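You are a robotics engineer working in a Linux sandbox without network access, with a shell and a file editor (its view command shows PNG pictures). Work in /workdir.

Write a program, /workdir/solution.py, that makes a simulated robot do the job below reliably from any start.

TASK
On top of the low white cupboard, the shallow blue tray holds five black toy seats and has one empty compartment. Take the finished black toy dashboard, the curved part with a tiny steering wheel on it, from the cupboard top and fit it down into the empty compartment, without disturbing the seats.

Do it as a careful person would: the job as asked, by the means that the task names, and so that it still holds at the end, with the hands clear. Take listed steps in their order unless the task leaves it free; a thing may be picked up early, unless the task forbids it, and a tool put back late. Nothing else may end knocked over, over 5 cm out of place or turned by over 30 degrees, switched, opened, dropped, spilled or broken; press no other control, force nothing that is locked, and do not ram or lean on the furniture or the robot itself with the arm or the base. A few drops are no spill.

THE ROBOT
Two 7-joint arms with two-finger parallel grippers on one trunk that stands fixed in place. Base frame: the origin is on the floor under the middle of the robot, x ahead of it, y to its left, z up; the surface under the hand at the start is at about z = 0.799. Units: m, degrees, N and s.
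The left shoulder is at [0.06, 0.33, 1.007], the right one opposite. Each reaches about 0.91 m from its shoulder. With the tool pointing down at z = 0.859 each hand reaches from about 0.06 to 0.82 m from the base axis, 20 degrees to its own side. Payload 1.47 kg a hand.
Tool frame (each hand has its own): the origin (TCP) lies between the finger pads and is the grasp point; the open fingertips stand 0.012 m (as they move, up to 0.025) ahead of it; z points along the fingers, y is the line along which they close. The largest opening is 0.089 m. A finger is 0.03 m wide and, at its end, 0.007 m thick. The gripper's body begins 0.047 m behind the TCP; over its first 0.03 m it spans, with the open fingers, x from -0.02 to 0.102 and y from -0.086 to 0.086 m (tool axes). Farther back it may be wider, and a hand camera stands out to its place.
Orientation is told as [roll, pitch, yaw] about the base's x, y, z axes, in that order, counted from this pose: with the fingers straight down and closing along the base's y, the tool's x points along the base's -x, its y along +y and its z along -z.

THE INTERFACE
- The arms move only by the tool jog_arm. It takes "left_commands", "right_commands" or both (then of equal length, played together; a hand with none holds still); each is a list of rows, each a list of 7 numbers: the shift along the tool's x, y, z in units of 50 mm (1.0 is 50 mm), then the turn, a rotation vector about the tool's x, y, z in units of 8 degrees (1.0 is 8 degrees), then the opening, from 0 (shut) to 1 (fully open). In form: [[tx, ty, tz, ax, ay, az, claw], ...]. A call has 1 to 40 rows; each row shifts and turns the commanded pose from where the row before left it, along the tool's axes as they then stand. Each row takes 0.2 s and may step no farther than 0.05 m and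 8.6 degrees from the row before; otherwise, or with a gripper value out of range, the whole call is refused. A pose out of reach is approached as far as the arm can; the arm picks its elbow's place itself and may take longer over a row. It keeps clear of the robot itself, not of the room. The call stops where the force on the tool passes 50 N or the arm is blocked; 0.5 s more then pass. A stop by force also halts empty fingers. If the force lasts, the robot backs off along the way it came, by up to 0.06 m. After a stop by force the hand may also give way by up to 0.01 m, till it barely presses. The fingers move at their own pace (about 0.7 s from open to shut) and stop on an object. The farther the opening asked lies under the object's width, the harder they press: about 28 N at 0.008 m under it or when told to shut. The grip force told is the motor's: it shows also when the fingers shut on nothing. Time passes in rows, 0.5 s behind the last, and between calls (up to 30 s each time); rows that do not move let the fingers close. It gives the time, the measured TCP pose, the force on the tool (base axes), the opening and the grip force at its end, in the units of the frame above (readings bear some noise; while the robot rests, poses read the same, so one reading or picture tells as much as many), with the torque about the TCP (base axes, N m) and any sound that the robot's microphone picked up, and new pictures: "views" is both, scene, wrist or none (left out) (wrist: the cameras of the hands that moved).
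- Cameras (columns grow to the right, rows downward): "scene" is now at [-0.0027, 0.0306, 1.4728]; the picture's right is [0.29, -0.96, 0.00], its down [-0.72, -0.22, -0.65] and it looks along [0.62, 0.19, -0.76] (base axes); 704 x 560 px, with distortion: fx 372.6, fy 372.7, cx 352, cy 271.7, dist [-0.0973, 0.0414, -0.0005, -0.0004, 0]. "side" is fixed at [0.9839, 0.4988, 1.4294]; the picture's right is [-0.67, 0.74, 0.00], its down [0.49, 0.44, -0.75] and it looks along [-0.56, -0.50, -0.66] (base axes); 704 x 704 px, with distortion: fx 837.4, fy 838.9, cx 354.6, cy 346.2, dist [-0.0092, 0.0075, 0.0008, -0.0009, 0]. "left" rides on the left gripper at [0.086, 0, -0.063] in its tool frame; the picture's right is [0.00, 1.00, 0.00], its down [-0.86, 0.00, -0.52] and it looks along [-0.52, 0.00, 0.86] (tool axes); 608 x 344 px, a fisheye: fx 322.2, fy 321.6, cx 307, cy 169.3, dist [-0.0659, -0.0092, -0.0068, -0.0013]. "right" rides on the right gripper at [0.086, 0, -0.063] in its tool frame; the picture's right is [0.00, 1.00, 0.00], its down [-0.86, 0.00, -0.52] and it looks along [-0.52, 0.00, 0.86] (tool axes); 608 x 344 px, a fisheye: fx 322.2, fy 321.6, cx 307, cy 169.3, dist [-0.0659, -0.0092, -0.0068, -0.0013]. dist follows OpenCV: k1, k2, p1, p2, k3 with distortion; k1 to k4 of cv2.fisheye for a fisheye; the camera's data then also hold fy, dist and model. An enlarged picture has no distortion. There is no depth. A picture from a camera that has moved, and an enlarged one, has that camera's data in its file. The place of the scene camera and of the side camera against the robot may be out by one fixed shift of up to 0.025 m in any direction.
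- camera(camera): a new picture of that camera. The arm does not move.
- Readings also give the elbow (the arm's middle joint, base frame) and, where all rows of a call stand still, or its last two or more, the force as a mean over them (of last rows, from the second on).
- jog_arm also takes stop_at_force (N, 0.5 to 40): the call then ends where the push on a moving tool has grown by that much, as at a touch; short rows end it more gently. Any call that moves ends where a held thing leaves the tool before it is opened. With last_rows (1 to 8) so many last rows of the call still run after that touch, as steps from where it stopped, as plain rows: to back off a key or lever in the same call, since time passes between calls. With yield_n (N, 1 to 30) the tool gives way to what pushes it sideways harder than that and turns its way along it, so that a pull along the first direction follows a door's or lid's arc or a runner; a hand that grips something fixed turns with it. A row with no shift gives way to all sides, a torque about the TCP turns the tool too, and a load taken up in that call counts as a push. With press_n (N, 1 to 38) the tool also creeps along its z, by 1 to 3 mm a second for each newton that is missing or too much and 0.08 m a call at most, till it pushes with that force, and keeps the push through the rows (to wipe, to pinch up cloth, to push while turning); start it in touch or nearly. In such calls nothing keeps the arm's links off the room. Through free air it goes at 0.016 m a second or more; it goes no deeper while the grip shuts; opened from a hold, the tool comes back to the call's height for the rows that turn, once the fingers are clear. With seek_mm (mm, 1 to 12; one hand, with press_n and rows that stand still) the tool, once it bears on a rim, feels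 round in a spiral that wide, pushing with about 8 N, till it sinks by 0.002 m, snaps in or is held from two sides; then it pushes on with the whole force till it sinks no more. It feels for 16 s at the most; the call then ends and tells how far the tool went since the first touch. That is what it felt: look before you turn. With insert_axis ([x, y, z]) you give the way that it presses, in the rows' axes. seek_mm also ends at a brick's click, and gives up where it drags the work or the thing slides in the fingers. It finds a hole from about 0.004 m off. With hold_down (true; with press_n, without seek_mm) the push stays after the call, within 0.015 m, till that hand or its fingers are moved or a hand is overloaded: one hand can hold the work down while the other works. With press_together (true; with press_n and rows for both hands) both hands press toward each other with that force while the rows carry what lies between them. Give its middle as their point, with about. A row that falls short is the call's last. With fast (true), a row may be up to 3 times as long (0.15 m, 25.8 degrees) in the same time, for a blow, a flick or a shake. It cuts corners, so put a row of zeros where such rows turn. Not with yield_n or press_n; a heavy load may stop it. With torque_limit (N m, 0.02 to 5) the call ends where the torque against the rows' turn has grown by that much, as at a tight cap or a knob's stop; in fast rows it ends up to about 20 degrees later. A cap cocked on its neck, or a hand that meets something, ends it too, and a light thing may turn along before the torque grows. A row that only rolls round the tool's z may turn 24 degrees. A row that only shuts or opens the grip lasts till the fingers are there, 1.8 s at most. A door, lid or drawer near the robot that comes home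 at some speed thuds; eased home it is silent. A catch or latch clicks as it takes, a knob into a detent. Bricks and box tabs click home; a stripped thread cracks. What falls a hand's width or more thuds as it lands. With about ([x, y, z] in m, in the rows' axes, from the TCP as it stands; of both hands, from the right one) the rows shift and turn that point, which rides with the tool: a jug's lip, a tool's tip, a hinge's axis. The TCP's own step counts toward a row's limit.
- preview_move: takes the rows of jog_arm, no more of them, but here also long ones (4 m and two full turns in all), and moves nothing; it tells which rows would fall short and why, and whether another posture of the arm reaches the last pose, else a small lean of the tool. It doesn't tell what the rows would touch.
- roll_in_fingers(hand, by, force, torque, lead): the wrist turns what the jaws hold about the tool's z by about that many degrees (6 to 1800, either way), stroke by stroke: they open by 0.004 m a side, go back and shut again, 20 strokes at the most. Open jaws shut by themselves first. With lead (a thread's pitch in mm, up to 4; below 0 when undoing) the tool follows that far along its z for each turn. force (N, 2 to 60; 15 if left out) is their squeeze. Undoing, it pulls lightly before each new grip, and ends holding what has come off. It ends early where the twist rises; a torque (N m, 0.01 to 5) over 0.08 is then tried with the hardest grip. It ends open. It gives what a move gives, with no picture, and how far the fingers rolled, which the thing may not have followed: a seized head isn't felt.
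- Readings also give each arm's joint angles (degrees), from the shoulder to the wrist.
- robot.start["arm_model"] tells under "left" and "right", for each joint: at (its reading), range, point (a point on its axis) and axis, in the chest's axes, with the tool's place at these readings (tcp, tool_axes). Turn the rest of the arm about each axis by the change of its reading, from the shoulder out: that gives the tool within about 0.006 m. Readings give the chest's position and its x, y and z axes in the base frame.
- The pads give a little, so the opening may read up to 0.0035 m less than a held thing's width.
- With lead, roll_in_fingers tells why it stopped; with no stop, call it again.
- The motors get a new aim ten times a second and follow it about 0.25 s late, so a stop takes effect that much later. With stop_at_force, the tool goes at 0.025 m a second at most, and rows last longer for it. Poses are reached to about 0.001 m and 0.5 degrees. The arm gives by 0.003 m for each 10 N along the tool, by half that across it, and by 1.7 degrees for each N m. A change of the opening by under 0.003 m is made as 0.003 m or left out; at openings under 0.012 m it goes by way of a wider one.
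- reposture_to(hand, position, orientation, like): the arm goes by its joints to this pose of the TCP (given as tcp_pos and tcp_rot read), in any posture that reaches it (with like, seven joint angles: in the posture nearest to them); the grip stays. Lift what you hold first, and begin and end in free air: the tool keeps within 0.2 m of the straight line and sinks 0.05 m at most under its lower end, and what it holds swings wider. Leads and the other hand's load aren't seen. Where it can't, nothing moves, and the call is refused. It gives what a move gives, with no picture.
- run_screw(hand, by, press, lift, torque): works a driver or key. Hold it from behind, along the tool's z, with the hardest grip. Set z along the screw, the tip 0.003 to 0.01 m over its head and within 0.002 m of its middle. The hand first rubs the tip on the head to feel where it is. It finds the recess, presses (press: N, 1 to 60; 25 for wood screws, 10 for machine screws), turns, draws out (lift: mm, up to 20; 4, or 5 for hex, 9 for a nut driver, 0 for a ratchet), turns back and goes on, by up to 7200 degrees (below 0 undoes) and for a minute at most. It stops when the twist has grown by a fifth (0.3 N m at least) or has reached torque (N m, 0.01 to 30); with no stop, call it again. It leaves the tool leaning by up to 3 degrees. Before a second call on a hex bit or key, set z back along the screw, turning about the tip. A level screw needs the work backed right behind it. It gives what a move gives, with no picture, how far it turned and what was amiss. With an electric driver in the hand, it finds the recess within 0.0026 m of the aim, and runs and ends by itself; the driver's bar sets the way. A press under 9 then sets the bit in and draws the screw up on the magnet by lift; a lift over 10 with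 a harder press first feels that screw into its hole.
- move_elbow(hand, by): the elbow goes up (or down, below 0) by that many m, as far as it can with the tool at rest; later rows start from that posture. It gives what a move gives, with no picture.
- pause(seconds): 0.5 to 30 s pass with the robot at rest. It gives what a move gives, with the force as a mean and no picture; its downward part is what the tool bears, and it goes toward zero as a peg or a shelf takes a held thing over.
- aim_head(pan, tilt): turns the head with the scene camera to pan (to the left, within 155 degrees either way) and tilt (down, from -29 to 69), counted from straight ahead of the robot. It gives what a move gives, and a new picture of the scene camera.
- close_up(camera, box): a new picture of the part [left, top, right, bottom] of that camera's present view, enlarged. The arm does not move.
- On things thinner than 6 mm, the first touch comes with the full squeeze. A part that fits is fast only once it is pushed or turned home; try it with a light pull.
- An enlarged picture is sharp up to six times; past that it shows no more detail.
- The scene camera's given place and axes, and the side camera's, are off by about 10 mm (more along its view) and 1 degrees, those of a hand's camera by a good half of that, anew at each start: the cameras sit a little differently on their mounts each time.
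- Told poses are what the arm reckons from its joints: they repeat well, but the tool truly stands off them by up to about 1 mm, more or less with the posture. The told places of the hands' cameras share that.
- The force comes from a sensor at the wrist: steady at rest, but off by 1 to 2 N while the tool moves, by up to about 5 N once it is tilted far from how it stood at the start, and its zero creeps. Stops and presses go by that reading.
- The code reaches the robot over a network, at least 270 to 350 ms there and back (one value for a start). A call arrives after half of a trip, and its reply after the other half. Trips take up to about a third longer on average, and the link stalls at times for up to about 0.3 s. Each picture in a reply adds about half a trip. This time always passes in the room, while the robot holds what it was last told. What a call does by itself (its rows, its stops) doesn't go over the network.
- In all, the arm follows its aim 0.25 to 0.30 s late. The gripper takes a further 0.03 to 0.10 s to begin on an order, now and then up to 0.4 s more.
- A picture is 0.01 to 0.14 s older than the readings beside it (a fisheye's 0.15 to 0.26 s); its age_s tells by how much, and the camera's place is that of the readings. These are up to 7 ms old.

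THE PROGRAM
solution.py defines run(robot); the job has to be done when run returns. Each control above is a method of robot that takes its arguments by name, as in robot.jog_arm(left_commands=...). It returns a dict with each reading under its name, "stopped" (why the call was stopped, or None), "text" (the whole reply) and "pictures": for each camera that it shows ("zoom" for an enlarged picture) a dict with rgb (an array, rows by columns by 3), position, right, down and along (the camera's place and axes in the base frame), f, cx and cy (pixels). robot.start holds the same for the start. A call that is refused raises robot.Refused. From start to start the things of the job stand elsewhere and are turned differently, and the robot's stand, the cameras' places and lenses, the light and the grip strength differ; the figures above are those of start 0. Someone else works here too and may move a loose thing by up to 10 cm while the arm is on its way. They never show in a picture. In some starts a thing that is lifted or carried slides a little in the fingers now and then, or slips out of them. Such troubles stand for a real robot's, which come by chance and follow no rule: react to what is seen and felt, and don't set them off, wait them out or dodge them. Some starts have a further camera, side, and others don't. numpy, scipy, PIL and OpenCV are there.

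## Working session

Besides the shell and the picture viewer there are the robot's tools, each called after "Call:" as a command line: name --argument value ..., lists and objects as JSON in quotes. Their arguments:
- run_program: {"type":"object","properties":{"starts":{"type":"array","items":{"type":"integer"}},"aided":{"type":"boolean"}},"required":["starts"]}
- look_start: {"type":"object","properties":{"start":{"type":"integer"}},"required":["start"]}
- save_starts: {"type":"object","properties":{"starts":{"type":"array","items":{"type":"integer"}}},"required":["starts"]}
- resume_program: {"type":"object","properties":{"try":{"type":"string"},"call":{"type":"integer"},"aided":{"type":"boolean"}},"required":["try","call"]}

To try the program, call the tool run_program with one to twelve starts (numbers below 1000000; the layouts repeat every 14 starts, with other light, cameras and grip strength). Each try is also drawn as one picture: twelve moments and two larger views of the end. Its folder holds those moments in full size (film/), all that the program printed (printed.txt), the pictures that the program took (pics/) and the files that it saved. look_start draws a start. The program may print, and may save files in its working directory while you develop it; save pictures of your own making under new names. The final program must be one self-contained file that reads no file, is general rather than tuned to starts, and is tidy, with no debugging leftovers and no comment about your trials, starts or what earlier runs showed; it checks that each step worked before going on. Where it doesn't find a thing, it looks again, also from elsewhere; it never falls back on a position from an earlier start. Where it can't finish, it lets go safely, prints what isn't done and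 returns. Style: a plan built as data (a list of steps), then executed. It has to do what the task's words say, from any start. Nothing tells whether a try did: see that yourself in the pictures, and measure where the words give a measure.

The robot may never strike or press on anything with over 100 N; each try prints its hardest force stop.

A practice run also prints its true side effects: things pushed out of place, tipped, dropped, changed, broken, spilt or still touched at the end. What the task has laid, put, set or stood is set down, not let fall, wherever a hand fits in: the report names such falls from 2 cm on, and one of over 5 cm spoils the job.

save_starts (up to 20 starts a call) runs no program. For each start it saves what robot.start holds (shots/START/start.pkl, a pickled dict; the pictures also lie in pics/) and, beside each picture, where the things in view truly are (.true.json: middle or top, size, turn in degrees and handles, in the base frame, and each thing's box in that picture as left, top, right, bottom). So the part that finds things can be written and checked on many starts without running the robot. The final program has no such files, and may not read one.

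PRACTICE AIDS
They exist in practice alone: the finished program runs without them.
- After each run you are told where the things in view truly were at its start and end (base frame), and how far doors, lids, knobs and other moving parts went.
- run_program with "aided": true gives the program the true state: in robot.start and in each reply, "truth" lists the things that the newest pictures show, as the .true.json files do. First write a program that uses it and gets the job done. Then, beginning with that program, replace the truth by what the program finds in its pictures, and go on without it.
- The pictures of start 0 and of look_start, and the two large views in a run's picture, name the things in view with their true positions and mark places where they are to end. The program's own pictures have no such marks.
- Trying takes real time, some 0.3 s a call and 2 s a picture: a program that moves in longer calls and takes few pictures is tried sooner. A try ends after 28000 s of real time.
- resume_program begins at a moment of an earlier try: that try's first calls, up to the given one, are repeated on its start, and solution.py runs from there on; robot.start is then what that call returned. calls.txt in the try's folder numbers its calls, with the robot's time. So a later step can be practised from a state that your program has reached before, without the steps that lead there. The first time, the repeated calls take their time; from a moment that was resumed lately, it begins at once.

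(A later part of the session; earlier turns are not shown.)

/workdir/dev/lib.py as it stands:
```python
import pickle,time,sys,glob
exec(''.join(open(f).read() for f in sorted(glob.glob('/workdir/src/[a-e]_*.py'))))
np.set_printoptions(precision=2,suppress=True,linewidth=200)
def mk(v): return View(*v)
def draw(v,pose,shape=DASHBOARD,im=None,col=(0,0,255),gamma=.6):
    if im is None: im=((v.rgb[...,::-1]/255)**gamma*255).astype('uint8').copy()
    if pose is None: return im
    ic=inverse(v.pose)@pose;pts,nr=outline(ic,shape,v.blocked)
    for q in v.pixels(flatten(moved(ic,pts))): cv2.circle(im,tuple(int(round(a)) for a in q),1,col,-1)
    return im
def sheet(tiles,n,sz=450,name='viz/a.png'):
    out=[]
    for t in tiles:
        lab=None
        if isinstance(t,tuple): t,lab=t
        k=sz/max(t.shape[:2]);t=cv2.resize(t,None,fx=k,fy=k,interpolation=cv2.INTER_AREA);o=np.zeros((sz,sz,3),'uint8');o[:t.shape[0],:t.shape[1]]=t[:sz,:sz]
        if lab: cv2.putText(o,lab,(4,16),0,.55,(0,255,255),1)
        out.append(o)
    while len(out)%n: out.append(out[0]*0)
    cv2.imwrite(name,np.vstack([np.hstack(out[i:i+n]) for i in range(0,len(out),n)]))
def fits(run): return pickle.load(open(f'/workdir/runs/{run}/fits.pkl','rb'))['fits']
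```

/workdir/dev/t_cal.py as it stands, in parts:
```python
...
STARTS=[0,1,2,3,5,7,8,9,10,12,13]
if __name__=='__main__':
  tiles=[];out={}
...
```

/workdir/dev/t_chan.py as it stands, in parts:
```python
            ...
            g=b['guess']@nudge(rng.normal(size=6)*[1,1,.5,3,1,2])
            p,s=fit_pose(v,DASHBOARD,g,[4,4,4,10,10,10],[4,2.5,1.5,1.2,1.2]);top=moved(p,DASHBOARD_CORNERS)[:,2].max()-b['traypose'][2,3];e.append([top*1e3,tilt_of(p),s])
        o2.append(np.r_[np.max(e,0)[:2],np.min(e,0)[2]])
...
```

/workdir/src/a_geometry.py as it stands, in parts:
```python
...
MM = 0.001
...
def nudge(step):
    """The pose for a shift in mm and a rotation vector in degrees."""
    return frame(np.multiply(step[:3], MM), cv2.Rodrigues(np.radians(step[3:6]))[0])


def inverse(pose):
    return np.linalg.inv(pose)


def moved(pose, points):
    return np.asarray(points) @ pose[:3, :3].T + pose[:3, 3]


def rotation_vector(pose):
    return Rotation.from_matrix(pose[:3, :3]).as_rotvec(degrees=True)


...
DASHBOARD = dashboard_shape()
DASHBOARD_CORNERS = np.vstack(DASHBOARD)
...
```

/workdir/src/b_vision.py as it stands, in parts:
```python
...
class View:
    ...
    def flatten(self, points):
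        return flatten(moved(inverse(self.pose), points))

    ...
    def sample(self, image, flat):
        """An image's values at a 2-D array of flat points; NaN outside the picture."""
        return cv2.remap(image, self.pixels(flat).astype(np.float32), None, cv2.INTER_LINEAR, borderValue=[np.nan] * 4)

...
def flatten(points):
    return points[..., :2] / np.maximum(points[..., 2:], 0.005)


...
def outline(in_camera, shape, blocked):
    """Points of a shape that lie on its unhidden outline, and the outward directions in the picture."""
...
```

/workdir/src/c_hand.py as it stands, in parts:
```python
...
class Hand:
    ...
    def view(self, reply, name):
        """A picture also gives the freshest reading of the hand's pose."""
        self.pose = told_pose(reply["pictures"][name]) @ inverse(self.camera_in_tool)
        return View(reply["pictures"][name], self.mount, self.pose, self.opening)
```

View /workdir/viz/a.png

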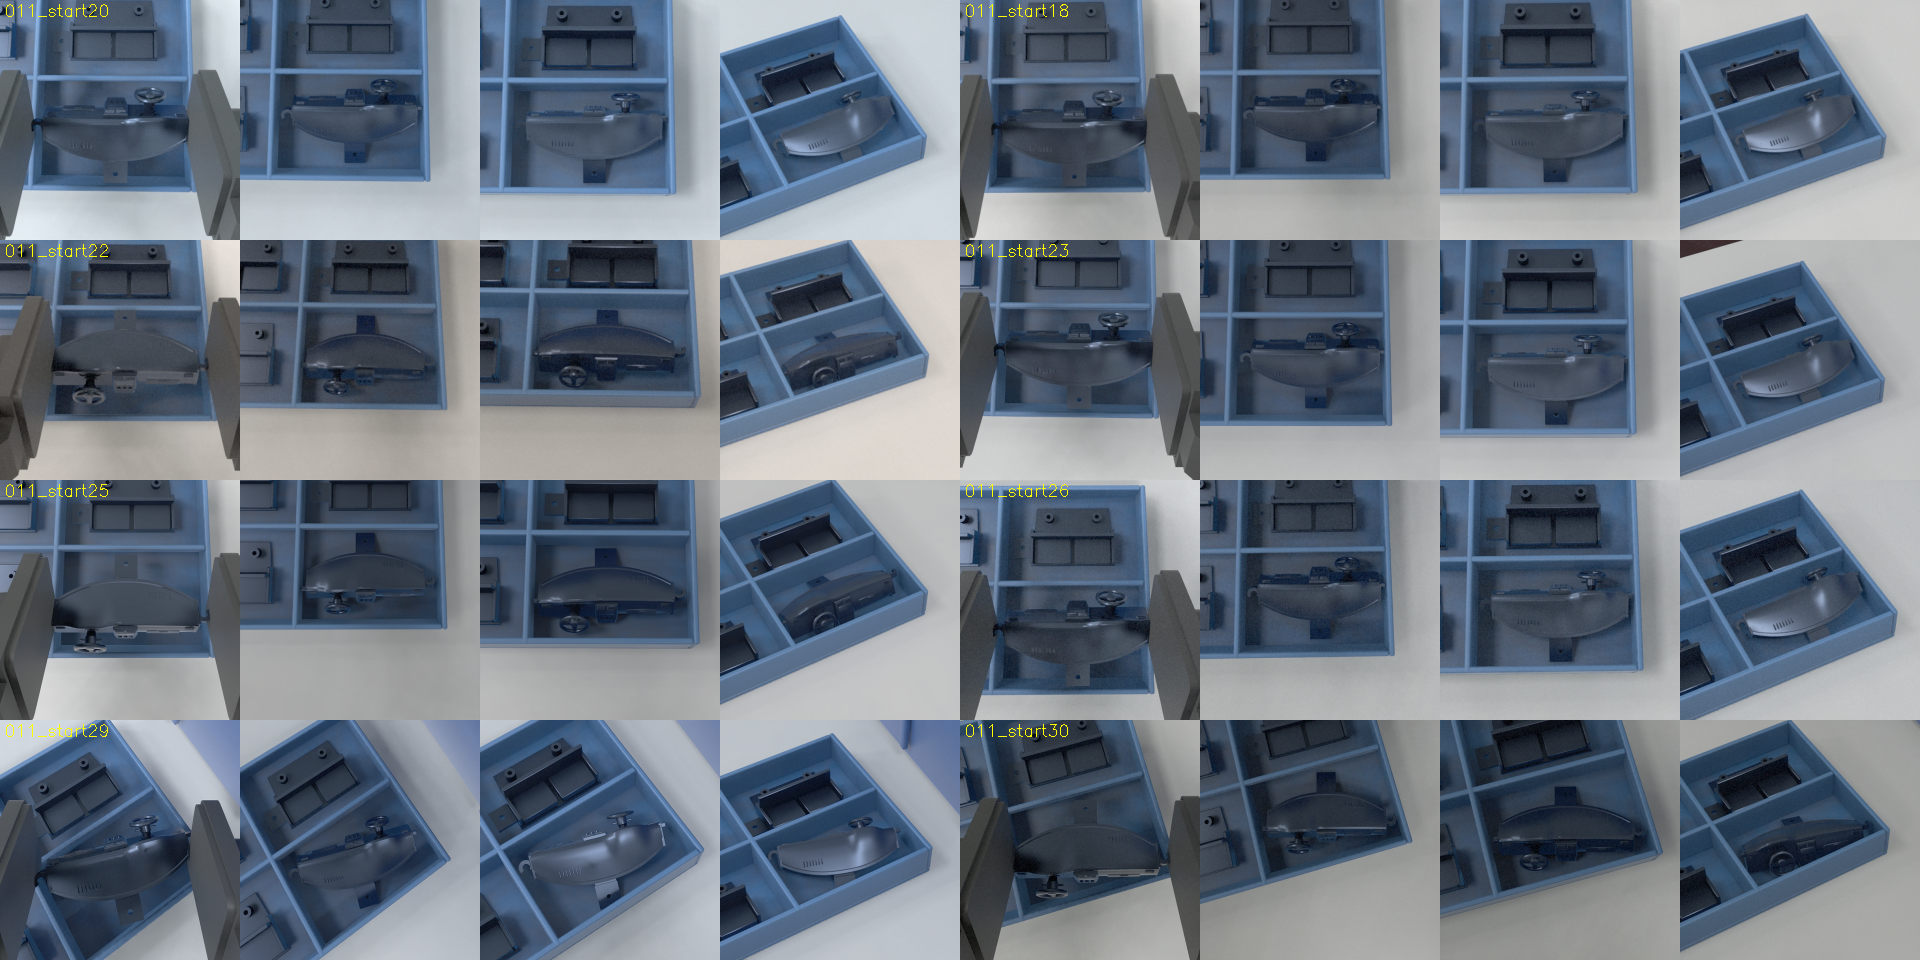

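```bash
cd /workdir && for r in 010_start14 011_start30 011_start31 011_start35; do echo $r; awk '/^take_it/{f=1} /^check_it/{f=0} f' runs/$r/log.txt | grep -v "fit tray" | tail -n +6 | sed 's/q=\[[^]]*\]//; s/F=.*//' | cut -c1-150; done
```

```text
010_start14
  jog t=50.9 n=2 [663.4 232.3 827.3]  w=72.0 g=0.1 
  fit part s=0.88 [670.5 235.5 800.4] [ -0.   -0.  150.6] d=[-0.   0.1  0. ] [-0. -0.  0.] ([0.665, 0.235, 0.804], 151.0, 66)
  jog t=53.1 n=3 [663.3 232.3 827.3]  w=55.2 g=26.1 
  jog t=54.8 n=4 [662.8 231.4 852.7]  w=55.2 g=26.1 
  fit part s=0.93 [670.1 235.2 826.4] [ -1.3   0.1 150.2] d=[ 0.4 -0.3  0.5] [-1.4  0.1 -0.3] ([0.664, 0.235, 0.83], 151.0, 65)
carry_it
  jog t=58.8 n=13 [681.2   0.2 852.6]  w=55.2 g=26.0 
  fit part s=0.81 [688.   -3.8 824.7] [ 0.4  0.4 90.9] d=[ 0.2  0.3 -1.2] [0.6 0.3 1.1] ([0.684, 0.001, 0.827], 92.0, 66)
fit_it_in
  jog t=63.5 n=4 [736.6  -1.  848. ]  w=55.2 g=26.0 
  fit part s=0.45 [743.1  -5.7 820.2] [ 4.1  0.5 89.9] d=[-0.1  0.4 -0.1] [4.1 0.8 1. ] ([0.74, -0.001, 0.823], 90.0, 66)
  jog t=66.0 n=3 [736.8  -1.9 842.9]  w=55.2 g=25.8 
  jog t=67.7 n=3 [736.8  -1.9 842.9]  w=61.2 g=0.1 
  jog t=69.7 n=6 [737.3  -1.2 902.5]  w=61.2 g=0.1 
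011_start30
  jog t=50.8 n=2 [526.4  40.1 829.5]  w=72.2 g=0.2 
  fit part s=0.86 [529.5  44.9 801.3] [ -0.   0. -55.] d=[-0.1  0.1 -0. ] [-0.   0.  -0.1] ([0.533, 0.043, 0.804], -55.0, 66)
  jog t=53.3 n=3 [526.5  39.8 828.8]  w=55.1 g=26.0 
  jog t=55.0 n=4 [526.4  39.8 855.6]  w=55.1 g=26.2 
  fit part s=0.93 [529.5  44.7 827.1] [ -1.6   0.3 -54.9] d=[-0.3  0.1  0.5] [-1.6  0.3  0.2] ([0.533, 0.043, 0.831], -55.0, 66)
carry_it
  jog t=58.8 n=11 [627.4 -20.4 855.8]  w=55.1 g=26.5 
  fit part s=0.90 [632.6 -18.7 826.8] [   0.9    0.1 -103.1] d=[ 0.  -1.  -0.6] [ 0.7 -0.2  0.5] ([0.635, -0.024, 0.83], -103.0, 68)
fit_it_in
  jog t=63.5 n=4 [681.2 -35.2 849.2]  w=55.1 g=26.4 
  fit part s=0.39 [686.5 -33.5 820.1] [   5.    -0.9 -104.5] d=[ 0.1  0.9 -0.6] [ 5.1 -0.9 -0.4] ([0.688, -0.039, 0.824], -104.0, 67)
  jog t=66.3 n=3 [681.  -35.2 844. ]  w=55.1 g=25.9 
  jog t=68.0 n=3 [681.  -35.2 844.2]  w=61.1 g=0.1 
  jog t=69.9 n=5 [681.  -35.  903.6]  w=61.1 g=0.0 
011_start31
  jog t=49.4 n=2 [573.6 229.9 828.2]  w=71.8 g=0.0 
  fit part s=0.91 [578.6 227.6 799.9] [ -0.    0.  111.5] d=[-0.1 -0.2 -0. ] [-0.   0.   0.1] ([0.574, 0.229, 0.804], 111.0, 66)
  jog t=51.5 n=3 [573.6 229.9 828.3]  w=55.1 g=26.5 
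  jog t=53.2 n=4 [573.4 229.7 854.6]  w=55.1 g=25.8 
  fit part s=0.93 [578.5 228.1 825.6] [ -0.8   0.8 111.4] d=[ 0.7 -0.1 -0.6] [-0.8  0.8 -0.1] ([0.574, 0.23, 0.831], 111.0, 66)
carry_it
  jog t=57.6 n=15 [685.5 -10.9 854.6]  w=55.1 g=25.5 
  fit part s=0.89 [688.8 -13.4 825.3] [-0.2 -1.6 91.3] d=[ 0.3  0.3 -0.1] [ 0.1 -1.5  1.3] ([0.685, -0.01, 0.831], 91.0, 66)
fit_it_in
  jog t=62.0 n=4 [739.4 -10.6 848.7]  w=55.1 g=26.1 
  fit part s=0.46 [742.5 -13.6 819.8] [ 3.9 -0.2 90.3] d=[0.3 0.2 0.3] [ 3.9 -0.1  0. ] ([0.74, -0.01, 0.826], 90.0, 66)
  jog t=64.5 n=3 [739.4 -10.7 844.3]  w=55.1 g=26.1 
  jog t=66.2 n=3 [739.4 -10.6 844.4]  w=61.2 g=0.1 
  jog t=68.2 n=6 [739.1 -10.7 904.4]  w=61.2 g=0.1 
011_start35
  jog t=50.5 n=2 [679.6 228.9 828.7]  w=71.8 g=0.1 
  fit part s=0.81 [680.9 223.5 799.9] [-0.   0.  50.6] d=[ 0.  -0.3 -0. ] [-0.  0.  0.] ([0.68, 0.228, 0.804], 50.0, 66)
  jog t=52.7 n=3 [679.5 229.4 828.4]  w=55.5 g=25.9 
  jog t=54.5 n=4 [679.5 229.6 855.2]  w=55.5 g=27.0 
  fit part s=0.94 [681.  223.6 825.7] [-0.4  0.8 50.4] d=[ 0.1 -0.3 -0.5] [-0.2  0.6 -0.2] ([0.681, 0.228, 0.832], 50.0, 66)
carry_it
  jog t=58.6 n=13 [676.4   3.7 854.9]  w=54.7 g=22.9 
  fit part s=0.79 [680.1   2.4 826.4] [-1.9 -2.9 93.9] d=[1.5 1.  1. ] [-1.7 -3.   4.2] ([0.677, 0.004, 0.833], 93.0, 63)
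fit_it_in
  jog t=63.4 n=4 [731.7  -2.  849.9]  w=54.7 g=22.9 
  fit part s=0.49 [733.9  -5.2 821.9] [ 3.4 -1.2 90.5] d=[-0.2  0.2  0.6] [ 3.6 -1.1  0.2] ([0.732, -0.002, 0.829], 89.0, 64)
  jog t=66.1 n=3 [732.3  -1.6 844.6]  w=54.7 g=23.4 
  jog t=67.8 n=3 [732.3  -1.7 844.8]  w=60.4 g=0.0 
  jog t=69.9 n=6 [732.   -1.1 904.9]  w=60.4 g=0.1 
```

```bash
cd /workdir && python3 - <<'E'
exec(open('dev/lib.py').read())
T=[]
for r in ['011_start20','011_start22','011_start30']:
    F=fits(r);b=F[-1]
    T+=[draw(mk(v),None) for v in b['views']]
    print(b['views'][0][0]['rgb'].shape,[round(v[0]['f']) for v in b['views']])
sheet(T,3,520)
print(DASHBOARD_CORNERS.min(0)*1e3,DASHBOARD_CORNERS.max(0)*1e3)
E
```

```text
(608, 608, 3) [1206, 1370, 1911]
(608, 608, 3) [1135, 1499, 1917]
(608, 608, 3) [1090, 1307, 1914]
[-25.6  -13.9   -0.02] [30.2  20.66 15.72]
```

View /workdir/viz/a.png

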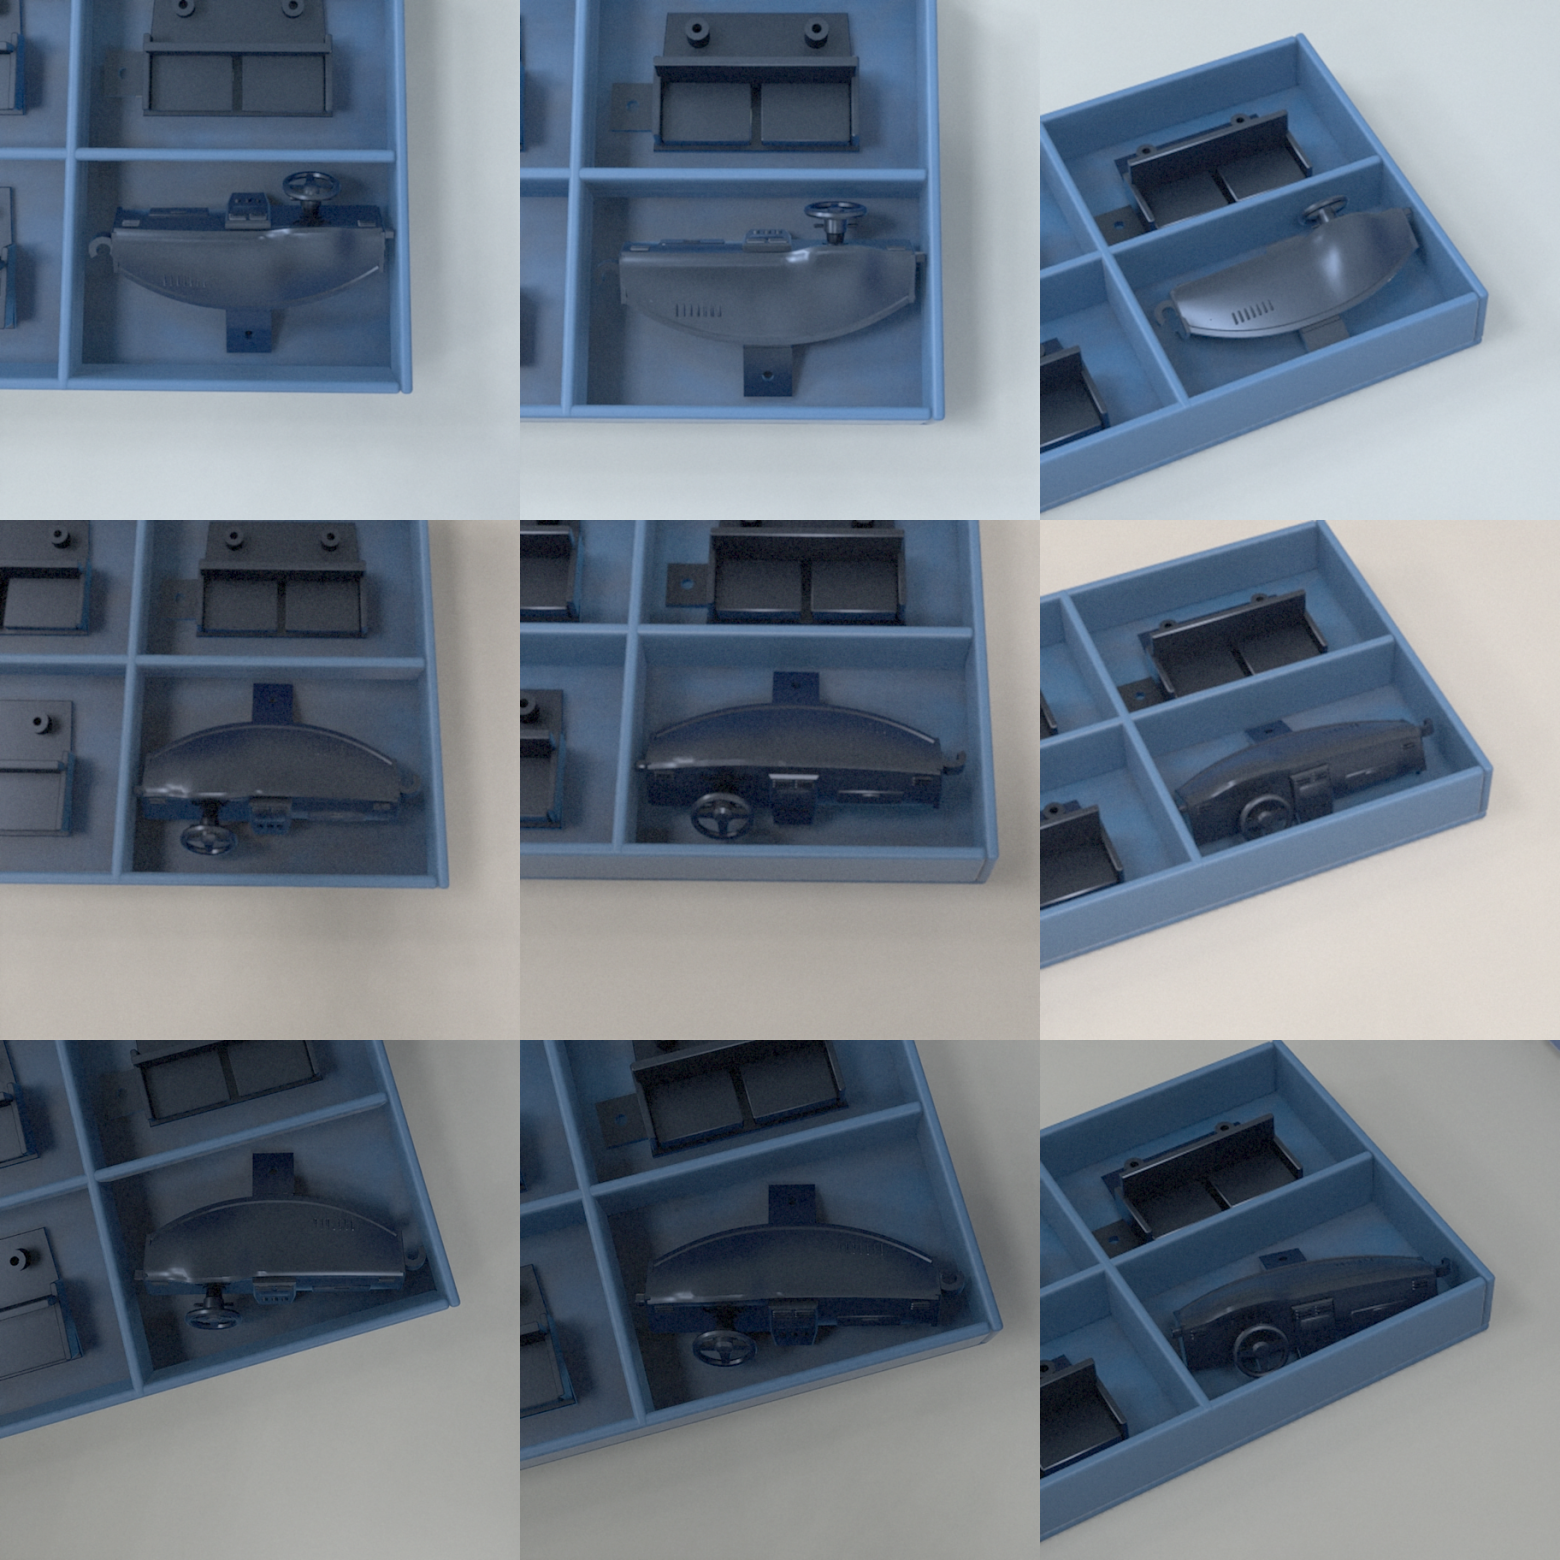

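```bash
cd /workdir && cat > dev/t_cem.py <<'E'
exec(open('dev/lib.py').read())
import os
def edge_field(view, blur):
    "doubled-angle edge directions, saturating with strength"
    im = cv2.GaussianBlur(view.rgb, (0,0), 1.5)
    gx, gy = cv2.Sobel(im, -1, 1, 0), cv2.Sobel(im, -1, 0, 1)
    f = np.dstack([(gx*gx-gy*gy).sum(-1), (2*gx*gy).sum(-1)])
    e = (gx*gx+gy*gy).sum(-1, keepdims=True)
    f = f/(e+K*np.median(e))
    return cv2.GaussianBlur(f, (0,0), blur) if blur else f
K=float(os.environ.get('K',3))
def fit_faint(views, guess, spread, rounds=((3,1),(3,1),(2,.6),(2,.4),(1,.3),(1,.2),(0,.1),(0,.06)), N=1500, pw=0.01):
    rng=np.random.default_rng(0); spread=np.array(spread,float)
    steps=np.zeros((1,6)); 
    for blur,size in rounds:
        cand=steps[rng.integers(len(steps),size=N)]+rng.normal(size=(N,6))*spread*size
        cand[:len(steps)]=steps
        R=Rotation.from_rotvec(cand[:,3:],degrees=True).as_matrix()
        score=0
        for v in views:
            ic=inverse(v.pose)@guess
            pts,nr=outline(ic@nudge(steps[0]),DASHBOARD,v.blocked)
            flat=flatten(moved(ic,pts@R.transpose(0,2,1)+cand[:,None,:3]*MM))
            f=np.nan_to_num(v.sample(edge_field(v,blur*1.5),flat))
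            score=score+(f*np.c_[nr[:,0]**2-nr[:,1]**2,2*nr[:,0]*nr[:,1]]).sum(-1).mean(-1)/len(views)
        o=np.argsort(-(score-pw*((cand/spread)**2).mean(1)))[:30]
        steps=cand[o]
    return guess@nudge(steps[0]),score[o[0]]
if __name__=='__main__':
  T=[]
  for r in sorted(glob.glob('runs/01[01]_*')):
    r=r[5:]
    F=fits(r)
    if not F: continue
    a=[f for f in F if f['step']=='fit_it_in' and not f['tray']][-1];b=F[-1]
    t=time.time()
    p,s=fit_faint([mk(a['views'][0])],a['guess'],[2,2,1,3,3,4]);d=inverse(a['guess'])@p
    vs=[mk(v) for v in b['views']]
    q,u=fit_faint(vs,b['guess'],[2,3,3,6,6,5]);e=inverse(b['traypose']@b['cell'])@q
    print(r,f'{s:.2f}',d[:3,3]*1e3,rotation_vector(d),'| %.2f'%u,e[:3,3]*1e3,Rotation.from_matrix(e[:3,:3]).as_euler('xyz',degrees=True),'%.1f'%(time.time()-t))
    T+=[(draw(mk(a['views'][0]),p),r)]+[draw(v,q) for v in vs]
  sheet(T[:32],8,240)
E
python3 dev/t_cem.py
```

```text
010_start14 0.59 [ 0.13  0.04 -1.5 ] [ 1.03 -1.54  0.18] | 0.48 [-1.86 -3.17 -1.93] [-2.29 -0.64  0.65] 2.0
010_start15 0.56 [-0.12  0.   -0.44] [-0.18  1.45  0.1 ] | 0.58 [-0.1  -1.99  0.38] [ -2.45  -0.19 -20.69] 2.0
010_start16 0.66 [0.03 0.02 0.41] [ 0.95 -2.08  0.32] | 0.58 [ 0.78  3.01 -0.59] [  0.82  -1.5  165.29] 2.0
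010_start17 0.70 [-0.13  0.02 -0.44] [ 0.32 -0.95  0.06] | 0.57 [-2.13 -2.83 -1.25] [-1.33 -0.13  0.67] 1.9
010_start19 0.47 [-0.14  0.09  0.38] [1.42 0.81 0.14] | 0.42 [1.2  4.23 0.49] [  1.68  -0.66 164.81] 1.9
010_start21 0.59 [ 0.15  0.27 -1.47] [ 1.14 -1.73  0.33] | 0.44 [-0.62 -3.98 -1.45] [ 0.59 -0.86  0.14] 1.9
010_start24 0.61 [-0.14 -0.01 -3.42] [ 2.96  2.02 -0.62] | 0.53 [ 1.37  4.79 -1.36] [ -0.49   0.42 166.52] 1.9
010_start27 0.67 [-0.03 -0.06 -0.34] [-0.21 -1.09  0.11] | 0.58 [-0.76  4.16 -0.34] [  0.31  -0.39 163.15] 1.9
011_start18 0.60 [ 0.03  0.22 -0.85] [ 0.6  -1.37 -0.04] | 0.51 [-2.08 -3.78  0.14] [ 0.04 -0.15  1.02] 1.9
011_start20 0.66 [-0.08 -0.08  0.07] [-0.09 -1.1  -0.06] | 0.51 [-2.16 -3.17 -0.26] [-0.35 -0.46  0.59] 2.0
011_start22 0.60 [ 0.01 -0.01  0.52] [2.22 0.21 0.19] | 0.57 [1.78 2.96 0.55] [ -0.05  -0.12 179.57] 2.0
011_start23 0.70 [-0.21  0.05 -0.12] [1.2  2.01 0.16] | 0.54 [-2.47 -3.5  -0.89] [-0.89  0.06  0.45] 2.0
011_start25 0.76 [-0.26  0.26  0.79] [ 2.68  2.72 -0.18] | 0.66 [ 1.67  3.1  -1.29] [   0.64   -0.03 -178.99] 2.0
011_start26 0.57 [-0.07 -0.05  0.14] [ 0.48 -0.52  0.05] | 0.47 [-1.96 -3.05  0.03] [ 0.44 -0.84  0.38] 2.0
011_start29 0.61 [-0.17 -0.1  -0.09] [-0.85  0.28  0.02] | 0.60 [ 0.36 -1.24 -1.07] [  0.65  -0.9  -18.13] 2.1
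011_start30 0.67 [ 0.28  0.07 -0.1 ] [ 1.61 -2.86  0.62] | 0.49 [ 0.26  4.18 -1.41] [ -0.53   0.81 166.22] 2.2
011_start31 0.60 [ 0.18  0.07 -0.28] [ 0.75 -3.19 -0.39] | 0.47 [-2.01 -3.35 -0.07] [ 0.17 -1.18  0.55] 2.2
011_start33 0.71 [ 0.04 -0.03 -0.18] [ 0.26  0.39 -0.07] | 0.58 [ 2.09  3.59 -1.65] [ -0.22   1.18 165.25] 2.1
011_start35 0.64 [ 0.31 -0.09  0.47] [-1.35 -4.52 -1.27] | 0.51 [-0.98 -3.04  0.01] [-0.52 -0.91 -1.94] 2.0
```

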